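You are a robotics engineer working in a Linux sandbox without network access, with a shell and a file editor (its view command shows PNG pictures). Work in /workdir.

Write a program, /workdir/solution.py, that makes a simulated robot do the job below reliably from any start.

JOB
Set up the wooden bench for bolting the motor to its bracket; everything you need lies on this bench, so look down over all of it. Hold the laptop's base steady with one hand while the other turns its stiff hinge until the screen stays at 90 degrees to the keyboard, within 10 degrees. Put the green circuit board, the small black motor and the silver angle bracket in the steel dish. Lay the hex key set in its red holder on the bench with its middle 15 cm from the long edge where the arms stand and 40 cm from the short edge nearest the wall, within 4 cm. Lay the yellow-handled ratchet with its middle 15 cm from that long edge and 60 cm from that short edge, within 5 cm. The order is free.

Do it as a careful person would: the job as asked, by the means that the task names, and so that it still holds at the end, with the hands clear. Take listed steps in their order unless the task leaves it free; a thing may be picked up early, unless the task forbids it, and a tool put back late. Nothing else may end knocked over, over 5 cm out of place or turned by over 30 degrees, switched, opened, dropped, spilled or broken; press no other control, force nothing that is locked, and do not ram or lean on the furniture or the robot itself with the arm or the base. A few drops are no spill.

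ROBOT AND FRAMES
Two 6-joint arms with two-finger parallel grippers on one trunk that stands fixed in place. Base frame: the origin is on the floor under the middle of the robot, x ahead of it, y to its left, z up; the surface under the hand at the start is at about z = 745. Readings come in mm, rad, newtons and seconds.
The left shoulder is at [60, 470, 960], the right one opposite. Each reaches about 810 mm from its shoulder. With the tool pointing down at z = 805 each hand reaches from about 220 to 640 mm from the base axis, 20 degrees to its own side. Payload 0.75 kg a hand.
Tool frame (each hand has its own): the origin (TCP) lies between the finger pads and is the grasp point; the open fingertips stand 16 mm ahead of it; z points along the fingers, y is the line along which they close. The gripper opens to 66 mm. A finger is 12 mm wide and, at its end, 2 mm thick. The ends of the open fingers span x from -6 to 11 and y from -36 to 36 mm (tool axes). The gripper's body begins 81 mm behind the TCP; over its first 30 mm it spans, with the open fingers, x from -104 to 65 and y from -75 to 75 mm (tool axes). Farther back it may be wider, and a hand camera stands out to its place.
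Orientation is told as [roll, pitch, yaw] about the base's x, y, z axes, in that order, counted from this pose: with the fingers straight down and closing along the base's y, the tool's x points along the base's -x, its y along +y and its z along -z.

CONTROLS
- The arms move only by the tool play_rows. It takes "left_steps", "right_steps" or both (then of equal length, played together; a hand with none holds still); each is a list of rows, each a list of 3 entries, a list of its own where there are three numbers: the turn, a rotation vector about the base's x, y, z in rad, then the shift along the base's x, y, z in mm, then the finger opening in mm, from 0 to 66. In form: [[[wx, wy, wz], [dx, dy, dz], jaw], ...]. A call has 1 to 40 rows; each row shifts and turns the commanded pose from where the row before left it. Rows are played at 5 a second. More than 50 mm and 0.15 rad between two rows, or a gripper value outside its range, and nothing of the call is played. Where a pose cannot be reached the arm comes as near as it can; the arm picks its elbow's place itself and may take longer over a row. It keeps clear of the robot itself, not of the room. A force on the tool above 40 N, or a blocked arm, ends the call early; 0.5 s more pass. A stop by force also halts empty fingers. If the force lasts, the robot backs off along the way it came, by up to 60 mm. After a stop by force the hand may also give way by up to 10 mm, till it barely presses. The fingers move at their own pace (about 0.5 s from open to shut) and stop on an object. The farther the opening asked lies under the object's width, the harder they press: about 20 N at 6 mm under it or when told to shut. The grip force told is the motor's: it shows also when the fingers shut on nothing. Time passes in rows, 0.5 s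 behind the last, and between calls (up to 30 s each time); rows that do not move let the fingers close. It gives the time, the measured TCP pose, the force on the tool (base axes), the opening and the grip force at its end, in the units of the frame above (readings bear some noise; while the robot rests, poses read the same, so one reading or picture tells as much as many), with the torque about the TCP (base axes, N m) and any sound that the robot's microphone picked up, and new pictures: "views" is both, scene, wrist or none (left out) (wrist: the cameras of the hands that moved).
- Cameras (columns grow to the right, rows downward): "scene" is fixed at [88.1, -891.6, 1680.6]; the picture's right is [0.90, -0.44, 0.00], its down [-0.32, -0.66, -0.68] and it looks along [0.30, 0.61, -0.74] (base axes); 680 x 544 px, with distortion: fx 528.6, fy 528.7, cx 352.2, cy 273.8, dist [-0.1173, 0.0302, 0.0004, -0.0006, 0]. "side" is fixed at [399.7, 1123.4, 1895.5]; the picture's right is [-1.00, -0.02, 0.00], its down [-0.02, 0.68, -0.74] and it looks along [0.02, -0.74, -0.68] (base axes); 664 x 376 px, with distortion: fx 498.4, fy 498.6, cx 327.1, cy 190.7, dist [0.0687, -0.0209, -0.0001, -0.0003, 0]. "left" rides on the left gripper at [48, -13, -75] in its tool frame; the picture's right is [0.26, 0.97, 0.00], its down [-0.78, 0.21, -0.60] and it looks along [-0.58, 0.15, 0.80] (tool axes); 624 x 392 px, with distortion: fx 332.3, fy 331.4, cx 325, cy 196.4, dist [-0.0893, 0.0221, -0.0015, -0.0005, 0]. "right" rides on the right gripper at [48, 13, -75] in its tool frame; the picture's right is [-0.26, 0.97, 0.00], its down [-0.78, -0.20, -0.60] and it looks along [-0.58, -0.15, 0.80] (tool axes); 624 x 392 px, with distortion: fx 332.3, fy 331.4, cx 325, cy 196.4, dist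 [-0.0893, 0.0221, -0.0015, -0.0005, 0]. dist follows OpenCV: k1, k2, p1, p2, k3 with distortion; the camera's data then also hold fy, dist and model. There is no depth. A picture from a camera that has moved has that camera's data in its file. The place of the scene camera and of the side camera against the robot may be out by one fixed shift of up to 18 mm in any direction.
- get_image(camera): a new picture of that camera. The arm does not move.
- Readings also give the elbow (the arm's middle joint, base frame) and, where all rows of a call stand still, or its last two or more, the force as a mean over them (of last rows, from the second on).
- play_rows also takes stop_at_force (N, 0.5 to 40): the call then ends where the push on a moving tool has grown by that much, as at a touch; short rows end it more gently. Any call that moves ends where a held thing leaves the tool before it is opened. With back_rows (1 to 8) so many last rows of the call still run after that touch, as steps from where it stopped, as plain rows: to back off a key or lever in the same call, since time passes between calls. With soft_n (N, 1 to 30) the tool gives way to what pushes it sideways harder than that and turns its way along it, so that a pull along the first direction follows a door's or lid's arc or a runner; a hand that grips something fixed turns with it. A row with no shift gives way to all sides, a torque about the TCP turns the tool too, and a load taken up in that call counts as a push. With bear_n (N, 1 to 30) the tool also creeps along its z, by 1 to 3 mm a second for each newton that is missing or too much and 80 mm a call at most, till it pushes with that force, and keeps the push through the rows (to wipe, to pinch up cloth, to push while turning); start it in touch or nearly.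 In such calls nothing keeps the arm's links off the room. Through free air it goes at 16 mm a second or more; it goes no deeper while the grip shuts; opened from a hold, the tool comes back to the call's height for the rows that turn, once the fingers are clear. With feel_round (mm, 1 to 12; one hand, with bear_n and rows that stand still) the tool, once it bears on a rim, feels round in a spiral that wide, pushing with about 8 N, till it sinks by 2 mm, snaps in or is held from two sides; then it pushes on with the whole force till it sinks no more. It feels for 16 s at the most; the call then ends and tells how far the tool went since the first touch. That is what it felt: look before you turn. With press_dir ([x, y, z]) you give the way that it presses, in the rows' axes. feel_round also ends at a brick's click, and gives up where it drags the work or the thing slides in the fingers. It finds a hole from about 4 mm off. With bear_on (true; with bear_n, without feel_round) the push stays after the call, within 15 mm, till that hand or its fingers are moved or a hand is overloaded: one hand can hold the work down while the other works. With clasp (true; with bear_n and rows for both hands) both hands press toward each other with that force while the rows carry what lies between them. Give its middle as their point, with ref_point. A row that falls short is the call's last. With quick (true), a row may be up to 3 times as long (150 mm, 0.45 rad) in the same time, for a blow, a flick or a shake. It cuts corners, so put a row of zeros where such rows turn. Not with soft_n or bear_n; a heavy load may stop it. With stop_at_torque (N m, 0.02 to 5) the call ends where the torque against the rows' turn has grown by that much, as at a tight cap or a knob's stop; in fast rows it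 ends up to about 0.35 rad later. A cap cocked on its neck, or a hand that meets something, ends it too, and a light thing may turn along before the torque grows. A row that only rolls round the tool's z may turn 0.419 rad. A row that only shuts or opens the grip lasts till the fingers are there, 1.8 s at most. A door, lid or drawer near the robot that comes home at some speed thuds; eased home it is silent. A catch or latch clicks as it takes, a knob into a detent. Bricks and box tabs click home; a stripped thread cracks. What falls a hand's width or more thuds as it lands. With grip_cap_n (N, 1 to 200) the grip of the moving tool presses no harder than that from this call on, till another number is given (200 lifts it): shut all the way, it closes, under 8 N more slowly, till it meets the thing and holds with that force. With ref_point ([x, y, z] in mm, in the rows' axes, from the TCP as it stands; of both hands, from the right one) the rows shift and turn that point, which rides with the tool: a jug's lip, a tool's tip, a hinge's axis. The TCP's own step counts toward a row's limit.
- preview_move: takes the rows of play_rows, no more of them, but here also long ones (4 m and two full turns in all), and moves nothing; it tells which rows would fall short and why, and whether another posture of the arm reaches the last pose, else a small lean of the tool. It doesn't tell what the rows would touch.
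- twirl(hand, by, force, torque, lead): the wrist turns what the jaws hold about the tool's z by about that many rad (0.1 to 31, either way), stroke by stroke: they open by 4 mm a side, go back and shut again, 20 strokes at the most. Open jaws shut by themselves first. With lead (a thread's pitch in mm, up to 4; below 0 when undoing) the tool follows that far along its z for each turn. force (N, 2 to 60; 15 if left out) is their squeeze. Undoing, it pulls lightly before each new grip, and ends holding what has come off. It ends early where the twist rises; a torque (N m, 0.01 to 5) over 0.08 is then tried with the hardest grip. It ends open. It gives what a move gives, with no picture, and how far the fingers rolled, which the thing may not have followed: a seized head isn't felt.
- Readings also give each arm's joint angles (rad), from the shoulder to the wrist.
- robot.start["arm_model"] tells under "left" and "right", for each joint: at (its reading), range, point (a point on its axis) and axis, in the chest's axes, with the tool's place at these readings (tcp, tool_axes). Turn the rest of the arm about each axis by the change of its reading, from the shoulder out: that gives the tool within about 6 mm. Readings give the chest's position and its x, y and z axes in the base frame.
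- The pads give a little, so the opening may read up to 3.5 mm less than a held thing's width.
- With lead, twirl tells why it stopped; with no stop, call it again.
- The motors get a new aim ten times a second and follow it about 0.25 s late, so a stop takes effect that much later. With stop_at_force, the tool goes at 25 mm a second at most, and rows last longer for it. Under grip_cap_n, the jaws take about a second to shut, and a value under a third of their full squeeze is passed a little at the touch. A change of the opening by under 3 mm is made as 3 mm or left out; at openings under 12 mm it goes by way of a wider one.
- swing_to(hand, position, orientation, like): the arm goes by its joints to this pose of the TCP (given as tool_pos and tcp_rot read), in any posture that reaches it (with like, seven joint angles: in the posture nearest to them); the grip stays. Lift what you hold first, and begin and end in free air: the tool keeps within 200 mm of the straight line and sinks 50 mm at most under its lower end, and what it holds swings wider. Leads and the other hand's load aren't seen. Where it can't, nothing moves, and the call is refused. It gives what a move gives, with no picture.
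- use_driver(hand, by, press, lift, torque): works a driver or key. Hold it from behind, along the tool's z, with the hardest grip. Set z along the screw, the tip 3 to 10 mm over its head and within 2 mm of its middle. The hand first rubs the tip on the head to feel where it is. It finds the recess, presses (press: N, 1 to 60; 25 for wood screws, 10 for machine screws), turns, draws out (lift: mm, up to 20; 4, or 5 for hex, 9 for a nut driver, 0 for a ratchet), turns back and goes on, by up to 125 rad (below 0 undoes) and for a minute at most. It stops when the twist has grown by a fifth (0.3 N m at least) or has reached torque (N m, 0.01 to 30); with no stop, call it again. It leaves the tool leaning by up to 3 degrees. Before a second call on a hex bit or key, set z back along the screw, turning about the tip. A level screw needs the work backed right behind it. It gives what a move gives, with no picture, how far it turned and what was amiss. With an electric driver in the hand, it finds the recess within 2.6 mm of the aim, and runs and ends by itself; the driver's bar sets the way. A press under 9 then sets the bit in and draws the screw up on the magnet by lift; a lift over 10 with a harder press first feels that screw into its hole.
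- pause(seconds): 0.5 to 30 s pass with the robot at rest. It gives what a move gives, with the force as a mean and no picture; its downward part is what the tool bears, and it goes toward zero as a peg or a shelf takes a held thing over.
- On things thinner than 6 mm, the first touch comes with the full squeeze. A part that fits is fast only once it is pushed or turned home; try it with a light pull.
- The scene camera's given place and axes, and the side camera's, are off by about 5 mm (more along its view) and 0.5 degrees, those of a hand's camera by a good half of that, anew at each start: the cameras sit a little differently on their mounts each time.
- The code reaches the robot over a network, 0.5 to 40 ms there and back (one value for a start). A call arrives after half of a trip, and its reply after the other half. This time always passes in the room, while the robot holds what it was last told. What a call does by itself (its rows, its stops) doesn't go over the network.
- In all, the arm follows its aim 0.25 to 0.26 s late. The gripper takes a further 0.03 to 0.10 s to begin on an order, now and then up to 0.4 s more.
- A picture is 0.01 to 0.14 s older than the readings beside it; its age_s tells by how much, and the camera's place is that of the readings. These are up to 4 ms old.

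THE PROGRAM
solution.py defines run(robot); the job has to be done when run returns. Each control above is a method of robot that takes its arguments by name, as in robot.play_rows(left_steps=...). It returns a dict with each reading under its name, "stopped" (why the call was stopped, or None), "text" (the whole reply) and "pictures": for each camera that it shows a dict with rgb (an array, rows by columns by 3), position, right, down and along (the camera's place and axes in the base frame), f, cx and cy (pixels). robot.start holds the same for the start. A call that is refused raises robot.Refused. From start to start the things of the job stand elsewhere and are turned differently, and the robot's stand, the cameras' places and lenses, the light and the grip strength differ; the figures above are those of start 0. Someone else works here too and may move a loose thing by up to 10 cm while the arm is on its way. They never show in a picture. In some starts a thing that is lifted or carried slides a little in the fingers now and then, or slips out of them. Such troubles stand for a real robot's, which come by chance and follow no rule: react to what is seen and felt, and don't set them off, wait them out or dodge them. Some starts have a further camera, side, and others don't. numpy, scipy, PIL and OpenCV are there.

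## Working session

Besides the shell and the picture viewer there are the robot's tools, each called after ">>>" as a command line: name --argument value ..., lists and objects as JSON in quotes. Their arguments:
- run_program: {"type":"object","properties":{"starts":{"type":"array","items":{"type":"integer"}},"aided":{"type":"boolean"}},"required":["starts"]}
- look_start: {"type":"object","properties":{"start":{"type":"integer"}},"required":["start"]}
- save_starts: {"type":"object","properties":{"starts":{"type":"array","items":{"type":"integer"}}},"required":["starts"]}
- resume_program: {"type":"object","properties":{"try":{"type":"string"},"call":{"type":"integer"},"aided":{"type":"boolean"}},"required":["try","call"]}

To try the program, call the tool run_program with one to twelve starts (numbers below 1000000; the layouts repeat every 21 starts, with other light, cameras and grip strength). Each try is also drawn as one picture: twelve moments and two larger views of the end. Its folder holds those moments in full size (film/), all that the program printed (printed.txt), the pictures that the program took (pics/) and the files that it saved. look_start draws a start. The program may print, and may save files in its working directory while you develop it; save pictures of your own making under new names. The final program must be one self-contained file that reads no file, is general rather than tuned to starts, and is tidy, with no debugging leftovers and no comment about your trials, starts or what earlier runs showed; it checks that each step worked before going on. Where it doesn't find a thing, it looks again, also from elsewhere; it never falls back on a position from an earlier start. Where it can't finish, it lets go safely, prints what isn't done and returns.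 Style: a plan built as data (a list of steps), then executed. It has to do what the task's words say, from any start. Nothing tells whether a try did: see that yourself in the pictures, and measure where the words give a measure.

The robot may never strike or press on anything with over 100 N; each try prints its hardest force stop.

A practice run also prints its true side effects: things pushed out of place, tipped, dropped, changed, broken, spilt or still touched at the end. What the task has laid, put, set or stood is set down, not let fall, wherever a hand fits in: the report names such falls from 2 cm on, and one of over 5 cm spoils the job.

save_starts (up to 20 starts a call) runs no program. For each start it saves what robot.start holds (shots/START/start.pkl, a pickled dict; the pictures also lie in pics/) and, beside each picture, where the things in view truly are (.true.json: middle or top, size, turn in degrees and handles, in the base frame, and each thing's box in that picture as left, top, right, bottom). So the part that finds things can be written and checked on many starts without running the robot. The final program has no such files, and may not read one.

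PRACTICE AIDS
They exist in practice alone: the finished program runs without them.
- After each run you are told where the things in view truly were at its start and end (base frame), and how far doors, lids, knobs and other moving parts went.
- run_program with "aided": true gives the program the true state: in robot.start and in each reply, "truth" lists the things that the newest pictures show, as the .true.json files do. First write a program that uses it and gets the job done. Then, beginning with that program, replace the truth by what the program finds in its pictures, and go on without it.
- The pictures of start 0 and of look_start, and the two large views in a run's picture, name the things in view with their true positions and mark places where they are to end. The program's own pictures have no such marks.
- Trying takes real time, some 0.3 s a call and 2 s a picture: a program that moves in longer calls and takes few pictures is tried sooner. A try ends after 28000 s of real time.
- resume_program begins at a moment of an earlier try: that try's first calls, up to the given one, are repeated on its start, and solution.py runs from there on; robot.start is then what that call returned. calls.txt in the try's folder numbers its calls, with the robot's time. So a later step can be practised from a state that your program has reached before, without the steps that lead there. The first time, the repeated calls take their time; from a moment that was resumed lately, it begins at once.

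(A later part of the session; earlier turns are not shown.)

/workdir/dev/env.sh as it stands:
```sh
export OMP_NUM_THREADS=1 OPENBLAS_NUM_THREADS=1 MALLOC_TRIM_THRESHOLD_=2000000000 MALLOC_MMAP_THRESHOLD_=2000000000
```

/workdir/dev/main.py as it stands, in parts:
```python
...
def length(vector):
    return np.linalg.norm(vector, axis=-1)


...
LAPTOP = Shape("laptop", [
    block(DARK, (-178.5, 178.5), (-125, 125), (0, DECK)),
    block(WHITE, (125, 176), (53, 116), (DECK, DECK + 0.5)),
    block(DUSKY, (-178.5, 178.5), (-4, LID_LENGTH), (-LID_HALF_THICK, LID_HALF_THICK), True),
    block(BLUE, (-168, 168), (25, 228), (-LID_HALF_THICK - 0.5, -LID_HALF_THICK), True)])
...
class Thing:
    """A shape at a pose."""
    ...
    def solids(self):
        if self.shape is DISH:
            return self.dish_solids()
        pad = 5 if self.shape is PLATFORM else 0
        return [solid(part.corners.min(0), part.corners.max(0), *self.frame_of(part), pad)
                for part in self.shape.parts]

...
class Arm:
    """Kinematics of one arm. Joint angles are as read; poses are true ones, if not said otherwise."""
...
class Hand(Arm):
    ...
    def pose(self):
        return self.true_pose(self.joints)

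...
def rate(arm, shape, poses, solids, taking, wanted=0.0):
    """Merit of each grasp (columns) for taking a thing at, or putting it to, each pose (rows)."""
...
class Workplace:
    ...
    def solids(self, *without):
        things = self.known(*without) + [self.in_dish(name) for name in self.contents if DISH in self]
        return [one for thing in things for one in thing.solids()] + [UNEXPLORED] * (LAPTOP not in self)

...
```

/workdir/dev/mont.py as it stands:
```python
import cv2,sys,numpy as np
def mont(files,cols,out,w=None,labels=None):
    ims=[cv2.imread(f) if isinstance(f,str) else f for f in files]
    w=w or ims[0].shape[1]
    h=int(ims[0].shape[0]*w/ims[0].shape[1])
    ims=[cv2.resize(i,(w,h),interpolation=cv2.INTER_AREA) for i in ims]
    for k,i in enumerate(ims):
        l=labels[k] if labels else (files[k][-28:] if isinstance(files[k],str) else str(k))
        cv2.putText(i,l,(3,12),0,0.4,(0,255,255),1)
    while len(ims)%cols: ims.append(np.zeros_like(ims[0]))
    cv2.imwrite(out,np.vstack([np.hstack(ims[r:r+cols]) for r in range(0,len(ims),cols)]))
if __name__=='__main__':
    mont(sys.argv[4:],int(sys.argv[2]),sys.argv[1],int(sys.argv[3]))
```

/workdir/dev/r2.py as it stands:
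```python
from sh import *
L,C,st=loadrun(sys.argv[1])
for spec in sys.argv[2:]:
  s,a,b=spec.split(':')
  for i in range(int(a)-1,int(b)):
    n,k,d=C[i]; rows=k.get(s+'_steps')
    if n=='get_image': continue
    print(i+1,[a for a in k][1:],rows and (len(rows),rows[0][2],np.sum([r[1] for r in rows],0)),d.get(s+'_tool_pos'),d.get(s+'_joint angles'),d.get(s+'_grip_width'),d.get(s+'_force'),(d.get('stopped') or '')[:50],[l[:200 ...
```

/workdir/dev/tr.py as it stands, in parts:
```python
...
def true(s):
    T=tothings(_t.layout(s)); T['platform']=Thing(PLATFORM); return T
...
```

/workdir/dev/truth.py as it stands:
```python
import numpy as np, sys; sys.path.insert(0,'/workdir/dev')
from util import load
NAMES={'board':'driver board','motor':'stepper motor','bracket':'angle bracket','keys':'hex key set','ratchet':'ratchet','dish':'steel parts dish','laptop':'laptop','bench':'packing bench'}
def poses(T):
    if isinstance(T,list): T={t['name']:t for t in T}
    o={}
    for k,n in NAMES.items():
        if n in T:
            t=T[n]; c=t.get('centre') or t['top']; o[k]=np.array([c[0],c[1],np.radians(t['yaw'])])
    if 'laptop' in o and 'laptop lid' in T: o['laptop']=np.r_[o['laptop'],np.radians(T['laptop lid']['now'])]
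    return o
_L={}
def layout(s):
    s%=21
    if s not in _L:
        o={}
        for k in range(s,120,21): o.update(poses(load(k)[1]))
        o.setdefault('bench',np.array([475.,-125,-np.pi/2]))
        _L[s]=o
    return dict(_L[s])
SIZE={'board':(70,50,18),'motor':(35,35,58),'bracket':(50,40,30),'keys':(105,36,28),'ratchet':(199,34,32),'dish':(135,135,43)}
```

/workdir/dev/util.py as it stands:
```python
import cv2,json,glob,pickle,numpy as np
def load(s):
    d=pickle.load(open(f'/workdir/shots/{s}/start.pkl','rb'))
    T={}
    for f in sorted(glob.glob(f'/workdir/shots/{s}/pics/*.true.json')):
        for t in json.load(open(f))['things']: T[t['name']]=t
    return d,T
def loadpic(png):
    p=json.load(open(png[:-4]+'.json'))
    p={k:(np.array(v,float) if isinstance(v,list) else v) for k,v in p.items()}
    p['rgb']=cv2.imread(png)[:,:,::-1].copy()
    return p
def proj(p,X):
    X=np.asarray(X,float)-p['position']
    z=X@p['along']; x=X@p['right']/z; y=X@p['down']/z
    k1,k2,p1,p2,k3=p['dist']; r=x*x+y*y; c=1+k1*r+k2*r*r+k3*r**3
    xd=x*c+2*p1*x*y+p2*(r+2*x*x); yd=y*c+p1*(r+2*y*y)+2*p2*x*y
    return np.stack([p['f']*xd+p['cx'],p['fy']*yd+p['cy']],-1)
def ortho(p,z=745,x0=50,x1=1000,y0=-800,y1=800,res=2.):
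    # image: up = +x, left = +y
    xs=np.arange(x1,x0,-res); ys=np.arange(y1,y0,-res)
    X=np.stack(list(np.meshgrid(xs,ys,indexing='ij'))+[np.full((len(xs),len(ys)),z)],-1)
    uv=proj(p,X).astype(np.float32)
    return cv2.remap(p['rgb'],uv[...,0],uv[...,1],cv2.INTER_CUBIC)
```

View /workdir/dev/m.png

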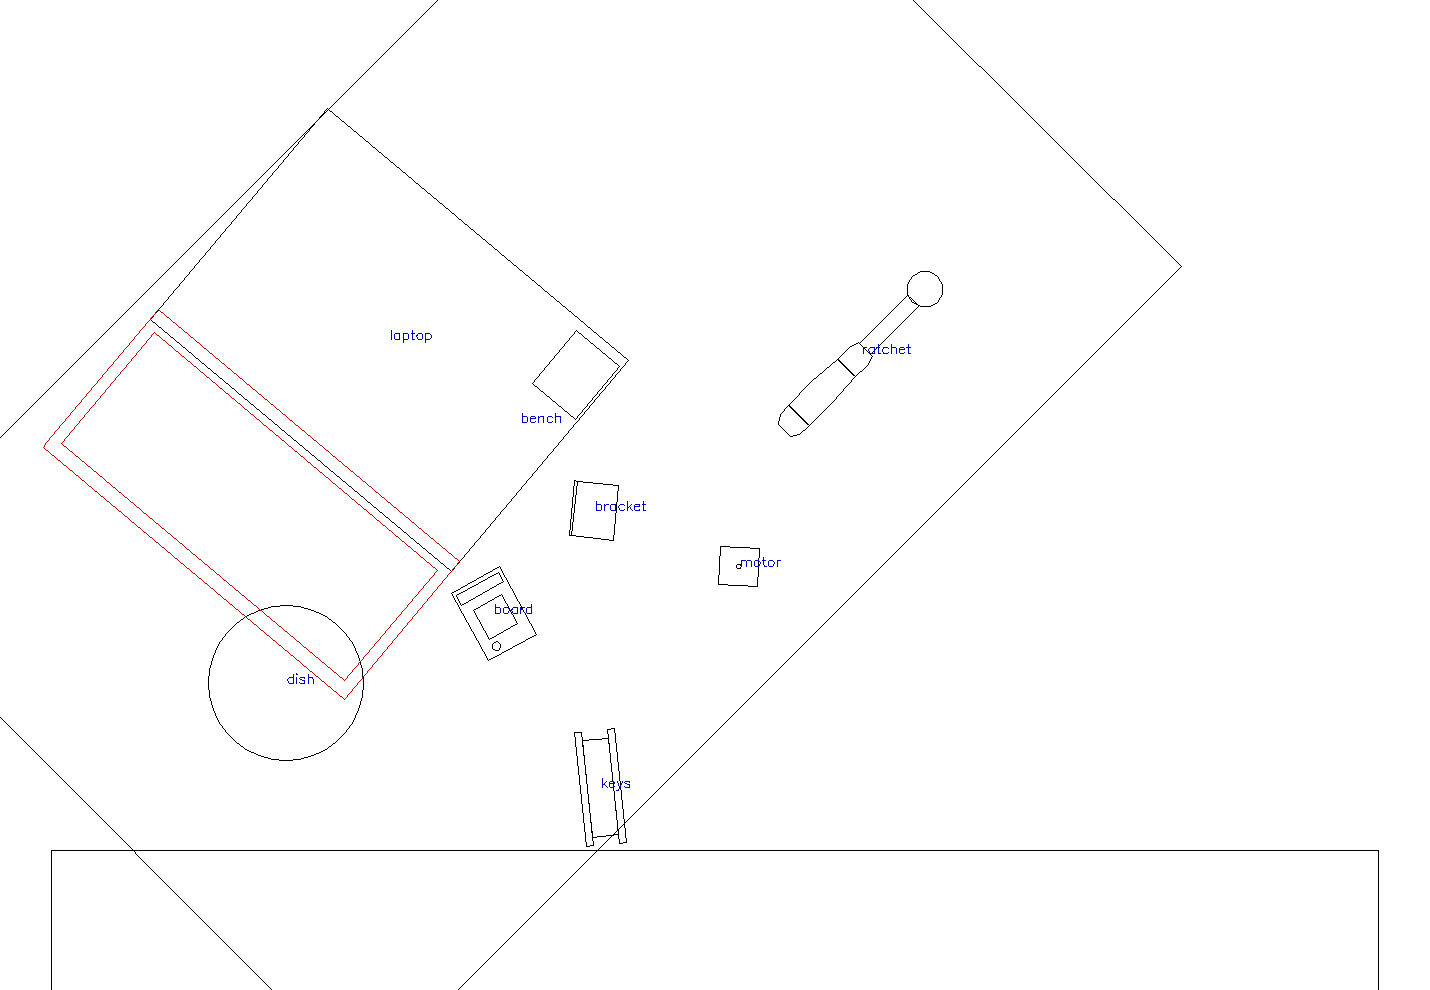

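```bash
cd /workdir; . dev/env.sh; cd dev; python r2.py ../runs/021_start38 left:145:150 left:194:226 | cut -c1-250; for s in 17 59; do grep -E "slid|STOP|lid holder" ../runs/021_start$s/log.txt | cut -c1-150 | head -50; done; sed -n 100,125p ../runs/021_start38/log.txt | cut -c1-150
```

```text
145 [] (4, 0.0, array([ 1.6, -4.2, -8.5])) [426.7, 84.2, 790.7] [0.941, 0.82, 0.0, 1.248, -0.4, 1.089, 0.962] 0.0 [0.4, -2.9, 5.5]  []
146 [] (5, 0.0, array([  1.8,  -8.8, -12.7])) [426.8, 80.8, 773.9] [0.944, 0.859, 0.0, 1.236, -0.408, 1.061, 0.977] 0.0 [-10.5, 14.1, 5.1]  []
147 [] (5, 0.0, array([ -3.7,   8.8, -16. ])) [424.4, 85.0, 763.3] [0.946, 0.867, 0.0, 1.26, -0.422, 1.035, 0.995] 0.0 [1.5, -3.9, 8.4]  []
148 [] (23, 0.0, array([69.2, 75. , 16. ])) [440.9, 105.7, 764.2] [0.881, 0.815, 0.0, 1.354, -0.398, 0.925, 0.831] 0.0 [4.7, -6.7, 0.8] stopped in row 23 (left hand): the arm was blocked []
149 [] (5, 0.0, array([-14.6, -17.4,  -5.8])) [426.8, 88.9, 764.4] [0.937, 0.859, 0.0, 1.271, -0.419, 1.031, 0.977] 0.0 [-10.8, 15.7, 4.0]  []
150 [] (8, 0.0, array([ 4.7, -2.3, 66.7])) [427.2, 89.7, 808.0] [0.935, 0.791, 0.0, 1.243, -0.394, 1.138, 0.935] 0.0 [0.9, -1.9, -9.0]  []
194 [] (6, 0.0, array([  1.6,  -8.1, -23.8])) [429.8, 81.1, 792.3] [0.941, 0.826, 0.0, 1.232, -0.403, 1.087, 0.962] 0.0 [-8.1, 9.5, 4.4]  []
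195 [] (6, 0.0, array([ -2.8,   9.8, -24. ])) [427.8, 86.8, 771.9] [0.937, 0.853, 0.0, 1.251, -0.41, 1.058, 0.969] 0.0 [0.6, -1.5, 5.7]  []
196 [] (5, 0.0, array([  2.2, -11.5,  -4.4])) [429.8, 81.0, 763.8] [0.941, 0.885, 0.0, 1.218, -0.41, 1.052, 0.974] 0.0 [-10.5, 14.1, 4.5]  []
197 [] (23, 0.0, array([64.2, 87.4, 10.8])) [444.6, 106.8, 764.4] [0.874, 0.812, 0.0, 1.363, -0.405, 0.906, 0.836] 0.0 [3.9, -3.9, 1.2] stopped in row 23 (left hand): the force on the to []
198 [] (5, 0.0, array([-14.5, -17.4,  -5.9])) [429.8, 87.8, 763.9] [0.934, 0.864, 0.0, 1.264, -0.422, 1.026, 0.983] 0.0 [-10.3, 15.8, 4.3]  []
199 [] (8, 0.0, array([ 4.7, -2.2, 66.8])) [431.5, 89.8, 807.9] [0.927, 0.792, 0.0, 1.236, -0.391, 1.131, 0.932] 0.0 [0.7, -3.2, -8.2]  []
202 [] (3, 12.0, array([0., 0., 0.])) [433.5, 88.1, 815.6] [0.927, 0.782, 0.0, 1.23, -0.389, 1.136, 0.93] 12.0 [-1.6, 3.1, -4.7]  []
203 [] (6, 12.0, array([-13. ,  -9.5,  35.8])) [420.6, 80.9, 842.5] [0.953, 0.745, 0.0, 1.201, -0.372, 1.22, 0.916] 12.0 [3.4, -3.3, -8.9]  []
204 [] (5, 0.0, array([  6.6,  11.3, -51.4])) [427.9, 84.6, 819.8] [0.941, 0.764, 0.0, 1.25, -0.4, 1.124, 0.946] 0.0 [1.4, -3.4, 6.0]  []
206 [] (6, 0.0, array([  2.9,  -6.6, -24.8])) [429.4, 80.4, 790.8] [0.939, 0.831, 0.0, 1.227, -0.394, 1.089, 0.963] 0.0 [-12.2, 14.8, 2.9]  []
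207 [] (6, 0.0, array([ -4.4,   8.3, -22.8])) [426.1, 86.6, 769.9] [0.939, 0.853, 0.0, 1.26, -0.408, 1.045, 0.983] 0.0 [-3.5, 5.6, 4.1]  []
208 [] (5, 0.0, array([ 5.3, -8.7, -3.1])) [430.3, 80.3, 765.0] [0.937, 0.883, 0.0, 1.218, -0.403, 1.052, 0.979] 0.0 [-11.9, 14.5, 4.3]  []
209 [] (22, 0.0, array([61.3, 84.8,  9.3])) [447.8, 110.3, 763.5] [0.864, 0.813, 0.0, 1.361, -0.4, 0.906, 0.822] 0.0 [-13.2, -35.7, -1.2]  []
210 [] (16, 0.0, array([36.8, 59.5, -9.6])) [449.5, 111.3, 764.3] [0.86, 0.81, 0.0, 1.365, -0.401, 0.899, 0.817] 0.0 [4.1, -4.6, -0.6] stopped in row 3 (left hand): the force on the too []
211 [] (5, 0.0, array([-14.6, -17.4,  -6. ])) [434.5, 92.9, 763.7] [0.92, 0.866, 0.0, 1.26, -0.417, 1.028, 0.974] 0.0 [-11.3, 15.9, 5.2]  []
212 [] (8, 0.0, array([ 4.8, -2.2, 66.8])) [435.6, 93.5, 807.8] [0.916, 0.792, 0.0, 1.236, -0.389, 1.127, 0.92] 0.0 [2.8, -3.6, -8.6]  []
215 [] (3, 12.0, array([0., 0., 0.])) [437.4, 92.3, 814.1] [0.915, 0.782, 0.0, 1.236, -0.387, 1.127, 0.92] 12.0 [4.2, -4.5, -5.3]  []
216 [] (6, 12.0, array([-13. ,  -9.6,  35.8])) [425.7, 84.7, 842.7] [0.939, 0.737, 0.0, 1.215, -0.374, 1.199, 0.911] 12.0 [2.5, -2.0, -8.6]  []
217 [] (5, 0.0, array([ -1.7,   5.3, -52.7])) [425.7, 84.2, 817.0] [0.942, 0.773, 0.0, 1.241, -0.389, 1.136, 0.941] 0.0 [0.5, -1.5, 4.6]  []
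219 [] (6, 0.0, array([  8.1,  -3.8, -20.8])) [430.1, 82.2, 792.8] [0.937, 0.82, 0.0, 1.239, -0.4, 1.082, 0.956] 0.0 [-11.1, 14.4, 4.7]  []
220 [] (6, 0.0, array([ -8.2,   3.9, -25. ])) [425.9, 84.3, 770.5] [0.939, 0.855, 0.0, 1.255, -0.403, 1.045, 0.983] 0.0 [-0.8, 2.6, 4.3]  []
221 [] (5, 0.0, array([ 7.9, -4.4, -2.5])) [430.2, 81.7, 764.2] [0.937, 0.88, 0.0, 1.229, -0.407, 1.042, 0.984] 0.0 [-10.6, 12.8, 4.9]  []
222 [] (22, 0.0, array([61.5, 84. , 11. ])) [469.7, 138.4, 763.5] [0.798, 0.813, 0.0, 1.363, -0.403, 0.913, 0.827] 0.0 [-1.6, -22.6, -3.5]  []
223 [] (10, 0.0, array([19.5, 28.9, -9.7])) [491.0, 165.4, 764.2] [0.742, 0.817, 0.0, 1.358, -0.431, 0.922, 0.831] 0.0 [-18.4, -7.2, 5.4]  []
224 [] (7, 0.0, array([-32. , -44.6,   0. ])) [480.0, 150.0, 766.3] [0.787, 0.822, 0.0, 1.346, -0.461, 0.948, 0.867] 0.0 [-11.8, 12.3, 3.9]  []
225 [] (8, 0.0, array([ 5. , -1.3, 66.8])) [480.2, 151.3, 809.6] [0.778, 0.74, 0.0, 1.333, -0.407, 1.033, 0.812] 0.0 [0.0, -1.0, -9.1]  []
[9 49s] lid holder right [574.  46. 776.] lean 50 spot [-103.3  210.     0. ] lean 80
[29 114s]  slid ([641.0, 296.0, 754.0], -130.0, 0, [745.0, 764.0])
[29 114s] lid holder right [574.  48. 776.] lean 50 spot [-103.3  210.     0. ] lean 80
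[47 156s]  slid ([641.0, 296.0, 754.0], -130.0, 0, [745.0, 764.0])
[47 156s] lid holder right [574.  48. 776.] lean 50 spot [-103.3  210.     0. ] lean 80
[47 156s] slide left 68 [720. 462. 765.] lean 35 ([641.0, 296.0, 754.0], -130.0, 0, [745.0, 764.0])
[55 181s]    STOP stopped in row 9 (left hand): the force on the tool passed its limit at 40 N (the readings are from after the 
[59 185s] lid holder right [560.  57. 775.] lean 55 spot [-103.3  210.     0. ] lean 80
[59 185s] slide left 68 [708. 468. 767.] lean 20 ([618.0, 274.0, 754.0], -127.0, 0, [745.0, 764.0])
[67 230s]    STOP stopped in row 8 (left hand): the arm was blocked (hand on something outside); the commanded pose is now the m
[71 234s] lid holder right [561.  57. 775.] lean 55 spot [-103.3  210.     0. ] lean 80
[71 234s] slide left 68 [706. 469. 767.] lean 20 ([603.0, 260.0, 754.0], -126.0, 0, [745.0, 764.0])
[85 281s]  slid ([595.0, 251.0, 754.0], -125.0, 0, [745.0, 764.0])
[85 281s] lid holder right [560.  56. 775.] lean 55 spot [-103.3  210.     0. ] lean 65
[85 281s] slide left 68 [700. 470. 767.] lean 20 ([595.0, 251.0, 754.0], -125.0, 0, [745.0, 764.0])
[99 326s]  slid ([590.0, 246.0, 754.0], -125.0, 0, [745.0, 764.0])
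[99 326s] lid holder right [525.  92. 776.] lean 50 spot [-103.3  210.     0. ] lean 65
[99 326s] slide left 53 [693. 467. 767.] lean 20 ([590.0, 246.0, 754.0], -125.0, 0, [745.0, 764.0])
[112 368s]  slid ([589.0, 245.0, 754.0], -125.0, 0, [745.0, 764.0])
[112 368s] lid holder right [538.  77. 776.] lean 50 spot [-103.3  210.     0. ] lean 65
[112 368s] slide left 53 [688. 464. 767.] lean 20 ([589.0, 245.0, 754.0], -125.0, 0, [745.0, 764.0])
[124 410s]  slid ([586.0, 243.0, 754.0], -124.0, 0, [745.0, 764.0])
[124 410s] lid holder right [537.  76. 776.] lean 50 spot [-103.3  210.     0. ] lean 65
[124 410s] slide left 53 [686. 463. 767.] lean 20 ([586.0, 243.0, 754.0], -124.0, 0, [745.0, 764.0])
[137 456s]  slid ([585.0, 240.0, 754.0], -124.0, 0, [745.0, 764.0])
[137 456s] lid holder right [561.  54. 775.] lean 55 spot [-103.3  210.     0. ] lean 65
[137 456s] slide left 53 [684. 461. 767.] lean 20 ([585.0, 240.0, 754.0], -124.0, 0, [745.0, 764.0])
[149 500s]  slid ([584.0, 238.0, 754.0], -124.0, 0, [745.0, 764.0])
[149 500s] lid holder right [560.  53. 776.] lean 50 spot [-103.3  210.     0. ] lean 65
[149 500s] slide left 53 [683. 459. 767.] lean 20 ([584.0, 238.0, 754.0], -124.0, 0, [745.0, 764.0])
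[161 547s]  slid ([582.0, 236.0, 754.0], -124.0, 0, [745.0, 764.0])
[161 547s] lid holder right [525.  91. 776.] lean 50 spot [-103.3  210.     0. ] lean 65
[161 547s] slide left 38 [680. 456. 767.] lean 20 ([582.0, 236.0, 754.0], -124.0, 0, [745.0, 764.0])
[171 587s]  slid ([582.0, 236.0, 754.0], -124.0, 0, [745.0, 764.0])
[171 587s] slide left -77 [454. 110. 768.] lean 0 ([582.0, 236.0, 754.0], -124.0, 0, [745.0, 764.0])
[180 634s]    STOP stopped in row 7 (left hand): the force on the tool passed its limit at 40 N (the readings are from after the 
[184 638s] slide left -78 [454. 108. 768.] lean 0 ([615.0, 282.0, 754.0], -124.0, 0, [745.0, 764.0])
[196 682s]  slid ([629.0, 303.0, 754.0], -124.0, 0, [745.0, 764.0])
[196 682s] slide left -78 [454. 109. 768.] lean 0 ([629.0, 303.0, 754.0], -124.0, 0, [745.0, 764.0])
[206 722s]  slid ([629.0, 303.0, 754.0], -124.0, 0, [745.0, 764.0])
[206 722s] slide left -77 [454. 109. 768.] lean 0 ([629.0, 303.0, 754.0], -124.0, 0, [745.0, 764.0])
[216 764s]  slid ([629.0, 303.0, 754.0], -124.0, 0, [745.0, 764.0])
[216 764s] slide left -76 [454. 110. 768.] lean 0 ([629.0, 303.0, 754.0], -124.0, 0, [745.0, 764.0])
[226 800s]  slid ([629.0, 303.0, 754.0], -124.0, 0, [745.0, 764.0])
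[226 800s] slide left -76 [455. 110. 768.] lean 0 ([629.0, 303.0, 754.0], -124.0, 0, [745.0, 764.0])
[236 837s]  slid ([629.0, 303.0, 754.0], -124.0, 0, [745.0, 764.0])
[236 837s] slide left -76 [455. 110. 768.] lean 0 ([629.0, 303.0, 754.0], -124.0, 0, [745.0, 764.0])
[246 876s]  slid ([629.0, 303.0, 754.0], -124.0, 0, [745.0, 764.0])
[246 876s] slide left -76 [455. 110. 768.] lean 0 ([629.0, 303.0, 754.0], -124.0, 0, [745.0, 764.0])
[257 913s]  slid ([629.0, 303.0, 754.0], -124.0, 0, [745.0, 764.0])
[9 48s] lid holder right [575.  46. 776.] lean 50 spot [-103.3  210.     0. ] lean 80
[29 112s]  slid ([641.0, 296.0, 754.0], -130.0, 0, [745.0, 764.0])
[29 112s] lid holder right [574.  46. 776.] lean 50 spot [-103.3  210.     0. ] lean 80
[33 127s] lid holder right [533.  80. 776.] lean 50 spot [-103.3  210.     0. ] lean 80
[36 140s] lid holder right [575.  46. 776.] lean 50 spot [-103.3  210.     0. ] lean 80
[39 157s] lid holder right [558.  60. 776.] lean 50 spot [-103.3  210.     0. ] lean 80
[57 200s]  slid ([641.0, 296.0, 754.0], -130.0, 0, [745.0, 764.0])
[57 200s] lid holder right [558.  60. 776.] lean 50 spot [-103.3  210.     0. ] lean 80
[57 200s] slide left 68 [722. 459. 765.] lean 35 ([641.0, 296.0, 754.0], -130.0, 0, [745.0, 764.0])
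[65 225s]    STOP stopped in row 7 (left hand): the arm was blocked (hand on something outside); the commanded pose is now the m
[69 229s] lid holder right [579.  45. 776.] lean 50 spot [-103.3  210.     0. ] lean 80
[69 229s] slide left 68 [717. 462. 765.] lean 35 ([612.0, 263.0, 754.0], -128.0, 0, [745.0, 764.0])
[75 264s]    STOP stopped in row 8 (left hand): the force on the tool passed its limit at 40 N (the readings are from after the 
[80 269s] lid holder right [582.  47. 776.] lean 50 spot [-103.3  210.     0. ] lean 80
[80 269s] slide left 23 [694. 434. 767.] lean 20 ([612.0, 263.0, 754.0], -128.0, 0, [745.0, 764.0])
[93 314s]  slid ([597.0, 241.0, 754.0], -129.0, 0, [745.0, 764.0])
[93 314s] lid holder right [561.  56. 776.] lean 50 spot [-103.3  210.     0. ] lean 80
[93 314s] slide left 23 [692. 429. 767.] lean 20 ([597.0, 241.0, 754.0], -129.0, 0, [745.0, 764.0])
[106 353s]  slid ([594.0, 238.0, 754.0], -129.0, 0, [745.0, 764.0])
[106 353s] lid holder right [577.  40. 778.] lean 44 spot [-103.3  210.     0. ] lean 80
[126 468s] slide left -72 [449. 115. 767.] lean 20 ([594.0, 238.0, 754.0], -129.0, 0, [745.0, 764.0])
[139 513s]  slid ([642.0, 292.0, 754.0], -129.0, 0, [745.0, 764.0])
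[139 513s] slide left -73 [464. 102. 767.] lean 20 ([642.0, 292.0, 754.0], -129.0, 0, [745.0, 764.0])
[149 552s]  slid ([642.0, 292.0, 754.0], -129.0, 0, [745.0, 764.0])
[149 552s] slide left -72 [465. 102. 767.] lean 20 ([642.0, 292.0, 754.0], -129.0, 0, [745.0, 764.0])
[159 594s]  slid ([642.0, 292.0, 754.0], -129.0, 0, [745.0, 764.0])
[159 594s] slide left -72 [465. 102. 767.] lean 20 ([642.0, 292.0, 754.0], -129.0, 0, [745.0, 764.0])
[170 634s]  slid ([642.0, 292.0, 754.0], -129.0, 0, [745.0, 764.0])
[170 634s] slide left -72 [465. 102. 767.] lean 20 ([642.0, 292.0, 754.0], -129.0, 0, [745.0, 764.0])
[180 675s]  slid ([642.0, 292.0, 754.0], -129.0, 0, [745.0, 764.0])
[180 675s] slide left -72 [465. 102. 767.] lean 20 ([642.0, 292.0, 754.0], -129.0, 0, [745.0, 764.0])
[190 711s]  slid ([642.0, 292.0, 754.0], -129.0, 0, [745.0, 764.0])
[190 711s] slide left -72 [465. 102. 767.] lean 20 ([642.0, 292.0, 754.0], -129.0, 0, [745.0, 764.0])
[200 750s]  slid ([642.0, 292.0, 754.0], -129.0, 0, [745.0, 764.0])
[200 750s] slide left -72 [465. 102. 767.] lean 20 ([642.0, 292.0, 754.0], -129.0, 0, [745.0, 764.0])
[210 785s]  slid ([642.0, 292.0, 754.0], -129.0, 0, [745.0, 764.0])
[210 785s] slide left -72 [465. 102. 767.] lean 20 ([642.0, 292.0, 754.0], -129.0, 0, [745.0, 764.0])
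[220 826s]  slid ([642.0, 292.0, 754.0], -129.0, 0, [745.0, 764.0])
[220 826s] slide left -72 [465. 102. 767.] lean 20 ([642.0, 292.0, 754.0], -129.0, 0, [745.0, 764.0])
[230 864s]  slid ([642.0, 292.0, 754.0], -129.0, 0, [745.0, 764.0])
[230 864s] slide left -72 [465. 102. 767.] lean 20 ([642.0, 292.0, 754.0], -129.0, 0, [745.0, 764.0])
[240 898s]  slid ([642.0, 292.0, 754.0], -129.0, 0, [745.0, 764.0])
[240 898s] slide left -72 [465. 102. 767.] lean 20 ([642.0, 292.0, 754.0], -129.0, 0, [745.0, 764.0])
[250 934s]  slid ([642.0, 292.0, 754.0], -129.0, 0, [745.0, 764.0])
[339 1166s]    STOP stopped in row 3 (right hand): the force on the tool passed its limit at 40 N (the readings are from after the
[341 1169s]    STOP stopped in row 5 (right hand): the force on the tool passed its limit at 40 N (the readings are from after the
[342 1171s]    STOP stopped in row 5 (right hand): the force on the tool passed its limit at 40 N (the readings are from after the
[343 1173s]    STOP stopped in row 6 (right hand): the force on the tool passed its limit at 40 N (the readings are from after the
[361 1212s]    STOP stopped in row 8 (right hand): the held thing left the tool; the commanded pose is now the measured one
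[227 856s]  measure lap:-52,-56,1°,lid90/89!!
[227 856s]  slid ([638.0, 294.0, 754.0], -129.0, 0, [745.0, 764.0])
[227 856s] slide left -81 [441. 110. 767.] lean 20 ([638.0, 294.0, 754.0], -129.0, 0, [745.0, 764.0])
[229 877s]   calibrate l 0.32 J[-0.3 -0.  -0.1  0.4  1.5  1. ] B[1. 3. 4.] [ 4.7  1.8 -5.5] ben:-3,4,-0° lap:-53,-56,1°,lid90/89!!
[237 892s]  measure lap:-53,-56,2°,lid90/89!!
[237 892s]  slid ([638.0, 294.0, 754.0], -129.0, 0, [745.0, 764.0])
[237 892s] slide left -81 [441. 110. 767.] lean 20 ([638.0, 294.0, 754.0], -129.0, 0, [745.0, 764.0])
[239 912s]   calibrate l 0.34 J[-0.3  0.  -0.1  0.5  1.5  1. ] B[1. 4. 4.] [ 4.7  1.8 -5.5] ben:-3,4,-0° lap:-53,-55,2°,lid90/89!!
[247 928s]  measure lap:-53,-55,2°,lid90/89!!
[247 928s]  slid ([638.0, 294.0, 754.0], -129.0, 0, [745.0, 764.0])
[247 928s] slide left -81 [441. 110. 767.] lean 20 ([638.0, 294.0, 754.0], -129.0, 0, [745.0, 764.0])
[249 950s]   calibrate l 0.36 J[-0.3 -0.  -0.1  0.5  1.5  1. ] B[1. 4. 4.] [ 4.7  1.8 -5.5] ben:-3,4,-0° lap:-53,-55,2°,lid90/89!!
[257 965s]  measure lap:-53,-55,2°,lid89/89!!
[257 965s]  slid ([638.0, 294.0, 754.0], -129.0, 0, [745.0, 764.0])
[257 965s] slide left -81 [441. 110. 767.] lean 20 ([638.0, 294.0, 754.0], -129.0, 0, [745.0, 764.0])
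[259 983s]   calibrate l 0.31 J[-0.3 -0.  -0.1  0.6  1.4  1. ] B[1. 4. 4.] [ 4.7  1.8 -5.5] ben:-3,4,-0° lap:-53,-54,1°,lid89/89!!
[267 998s]  measure lap:-53,-54,2°,lid89/89!!
[267 998s]  slid ([638.0, 294.0, 754.0], -129.0, 0, [745.0, 764.0])
[267 998s] slide left -81 [440. 111. 767.] lean 20 ([638.0, 294.0, 754.0], -129.0, 0, [745.0, 764.0])
[269 1018s]   calibrate l 0.30 J[-0.3 -0.  -0.2  0.6  1.4  1. ] B[2. 4. 4.] [ 4.7  1.8 -5.5] ben:-3,4,-0° lap:-53,-54,2°,lid89/89!!
[277 1033s]  measure lap:-53,-54,1°,lid89/89!!
[277 1033s]  slid ([638.0, 294.0, 754.0], -129.0, 0, [745.0, 764.0])
[277 1033s] move circuit board left final lean 0 roll 0 [322. 374.   4.] 510
[279 1064s]   inspect l boa:0,1,0° m 1.74 s 0.84 J[-0.5  0.  -0.2  0.5  1.3  1. ] B[1. 1. 3.]
[281 1068s]   inspect l boa:0,1,0° m 1.65 s 0.76 J[-0.5  0.1 -0.2  0.5  1.4  1. ] B[2. 1. 3.]
[286 1078s]  took w 29.0 off [ 2.5  3.4 -0.5]
```

```bash
cd /workdir; grep -h -A6 -E "move .* roll -?(1|2)[0-9]" runs/01[678]*/log.txt runs/02*/log.txt | grep -E "move|took|!!|STOP|put" | cut -c1-170 | head -90
```

```text
[110 288s] move hex key set left final lean 29 roll -11 [299.  48.   0.] 90
[119 311s]  took w 36.3 off [-0.4  2.  -0.6]
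[128 326s]  put ([301.0, 45.0, 759.0], 87.0, 0, [745.0, 773.0])
[128 326s] move ratchet right final lean 0 roll 0 [ 300. -151.    0.] 60
[123 311s] move hex key set left final lean 18 roll -12 [350.   0.   0.] 315
[132 333s]  took w 36.1 off [-0.5  1.2 -0.4]
[141 352s]  put ([353.0, -5.0, 759.0], -43.0, 0, [745.0, 773.0])
[141 352s] move ratchet right final lean 0 roll 0 [ 350. -200.    0.] 300
[128 314s] move hex key set left final lean 29 roll 11 [349.  49.   0.] 225
[137 338s]  took w 36.4 off [ 1.9 -1.3 -0.9]
[146 359s]  put ([347.0, 51.0, 759.0], 49.0, 0, [745.0, 773.0])
[146 359s] move ratchet right final lean 0 roll 0 [ 349. -151.    0.] 60
[325 966s] move ratchet right final lean 18 roll 12 [ 350. -147.    0.] 45
[334 992s]  took w 22.9 off [ 1.6  0.8 -1.7]
[343 1010s]  put ([355.0, -146.0, 761.0], 41.0, 0, [745.0, 777.0])
[29 104s] move circuit board right relay lean 29 roll -11 [365. 125.   0.] 30
[38 130s]  took w 30.0 off [ 0.6 -0.6 -1.1]
[48 148s]  put ([361.0, 123.0, 754.0], 35.0, 0, [745.0, 763.0])
[48 148s] move circuit board left final lean 27 roll 0 [594. 133.   4.] 180
[90 230s] move motor left final lean 29 roll 11 [590.  92.   4.] 450
[101 250s]  took w 34.0 off [-0.9  0.5 -0.6]
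[111 268s]  put ([588.0, 92.0, 779.0], 5.0, 3, [749.0, 809.0])
[132 496s] move ratchet right final lean 36 roll 21 [507. -12.   0.] 60
[142 529s]    STOP stopped in row 8 (right hand): the held thing left the tool; the commanded pose is now the measured one
[142 529s] !! lay the ratchet at its place: what the right hand held has slipped
[153 553s] move ratchet right final lean 29 roll 11 [507. -12.   0.] 75
[163 586s]    STOP stopped in row 4 (right hand): the force on the tool passed its limit at 40 N (the readings are from after the
[163 586s] !! lay the ratchet at its place: the right hand was stopped: stopped in row 4 (right hand): the force on the tool passed its limit at 40 N (the readings are fr
[181 616s] move ratchet right final lean 24 roll 23 [507.  14.   0.] 345
[191 649s]    STOP stopped in row 8 (right hand): the held thing left the tool; the commanded pose is now the measured one
[191 649s] !! lay the ratchet at its place: what the right hand held has slipped
[199 664s]   calibrate l 0.54 J[-0.2 -0.3  0.7  0.4  1.2  1.4] B[ 5. -2.  6.] [ 4.7  1.2 -4.4] ben:-1,1,-0° lap:-40,24,7°,lid130/50!!
[202 673s] move ratchet right final lean 29 roll 11 [506. -11.   0.] 60
[212 705s]  took w 22.7 off [0.1 2.1 1.8]
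[221 722s]  put ([502.0, -5.0, 761.0], 66.0, 0, [745.0, 777.0])
[332 1176s] move ratchet right final lean 28 roll 23 [506.   2.   0.] 330
[342 1206s]    STOP stopped in row 8 (right hand): the held thing left the tool; the commanded pose is now the measured one
[342 1206s] !! lay the ratchet at its place: what the right hand held has slipped
[350 1221s]   calibrate l 0.48 J[-0.6 -0.   0.1  1.1  0.9  0.8] B[5. 2. 7.] [-2.9  1.2  1.1] ben:-1,2,-0° lap:-42,-59,0°,lid135/135!!
[353 1229s] move ratchet right final lean 28 roll -23 [506.   3.   0.] 330
[361 1255s] !! lay the ratchet at its place: the fingers have missed the ratchet: they are 0 mm apart
[364 1260s] move ratchet right final lean 24 roll 23 [506.  15.   0.] 345
[372 1282s] !! lay the ratchet at its place: the fingers have missed the ratchet: they are 0 mm apart
[375 1286s] move ratchet right final lean 28 roll -23 [506.   3.   0.] 330
[382 1310s]    STOP stopped in row 4 (right hand): the force on the tool passed its limit at 40 N (the readings are from after the
[382 1310s] !! lay the ratchet at its place: the right hand was stopped: stopped in row 4 (right hand): the force on the tool passed its limit at 40 N (the readings are f
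[385 1315s] move ratchet right final lean 24 roll -23 [506.  15.   0.] 345
[394 1337s]    STOP stopped in row 8 (right hand): the held thing left the tool; the commanded pose is now the measured one
[394 1337s] !! lay the ratchet at its place: what the right hand held has slipped
[396 1339s]    STOP stopped in row 4 (right hand): the force on the tool passed its limit at 40 N (the readings are from after the
[355 1247s] move ratchet right final lean 28 roll 23 [492.   4.   0.] 330
[366 1277s]  took w 14.3 off [-0.6  1.5  0.3]
[368 1282s]    STOP stopped in row 8 (right hand): the held thing left the tool; the commanded pose is now the measured one
[368 1282s] !! lay the ratchet at its place: what the right hand held has slipped
[328 1138s] move ratchet right final lean 29 roll 11 [495.   1.   0.] 330
[339 1166s]    STOP stopped in row 3 (right hand): the force on the tool passed its limit at 40 N (the readings are from after the
[341 1169s]    STOP stopped in row 5 (right hand): the force on the tool passed its limit at 40 N (the readings are from after the
[341 1169s]  took w 23.0 off [ 0.8 -2.5 -0.5]
[342 1171s]    STOP stopped in row 5 (right hand): the force on the tool passed its limit at 40 N (the readings are from after the
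[352 1187s] move ratchet right final lean 29 roll 11 [496.   1.   0.] 330
[361 1212s]    STOP stopped in row 8 (right hand): the held thing left the tool; the commanded pose is now the measured one
[361 1212s] !! lay the ratchet at its place: what the right hand held has slipped
[369 1226s]   calibrate l 0.38 J[-0.4 -0.4  0.2  0.6  1.3  0.9] B[ 2.  2. -2.] [ 2.3  2.9 -4.4] ben:1,1,-0° lap:-45,-51,0°,lid91/89!!
[372 1234s] move ratchet right final lean 29 roll -11 [496.   1.   0.] 330
[382 1261s]  took w 22.3 off [ 0.8 -0.6 -1.2]
[391 1276s]  put ([497.0, -1.0, 761.0], -21.0, 0, [745.0, 777.0])
```

```bash
cd /workdir/dev; . ./env.sh; cat > k1.py <<'E'
from tr import *
A=[Arm('left'),Arm('right')]
for s in range(21):
    T=true(s); out=[]
    for k in ('board','motor','bracket','keys','ratchet'):
        t=T[k]; so=[x for n,u in T.items() if n not in(k,'bench','laptop') for x in u.solids()]+Thing(LAPTOP,np.r_[T['laptop'].pose[:4],np.pi/2]).solids()
        m=max(rate(a,t.shape,t.pose[None],[],True).max() for a in A); m2=max(rate(a,t.shape,t.pose[None],so,True).max() for a in A)
        d=min(length(t.pose[:2]-a.shoulder[:2]) for a in A)
        if m2<-5: out.append(f'{k} d{d:.0f} {m:.0f} {m2:.0f}')
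    print(s,out)
E
python k1.py
```

```text
0 ['bracket d569 -1 -19']
1 []
2 []
3 ['motor d448 -0 -9']
4 ['keys d259 -0 -31']
5 ['motor d565 -1 -8']
6 ['board d516 -0 -9']
7 []
8 []
9 []
10 ['board d487 -0 -8', 'motor d297 -0 -9']
11 ['bracket d511 -0 -15']
12 ['motor d418 -0 -5', 'ratchet d219 -0 -11']
13 []
14 ['keys d215 -1 -19']
15 ['board d553 -1 -17', 'keys d474 -0 -33']
16 ['keys d261 -1 -12']
17 ['board d427 -0 -5', 'ratchet d661 -27 -29']
18 ['board d549 -0 -7']
19 ['bracket d612 -2 -5', 'keys d338 -0 -18']
20 []
```

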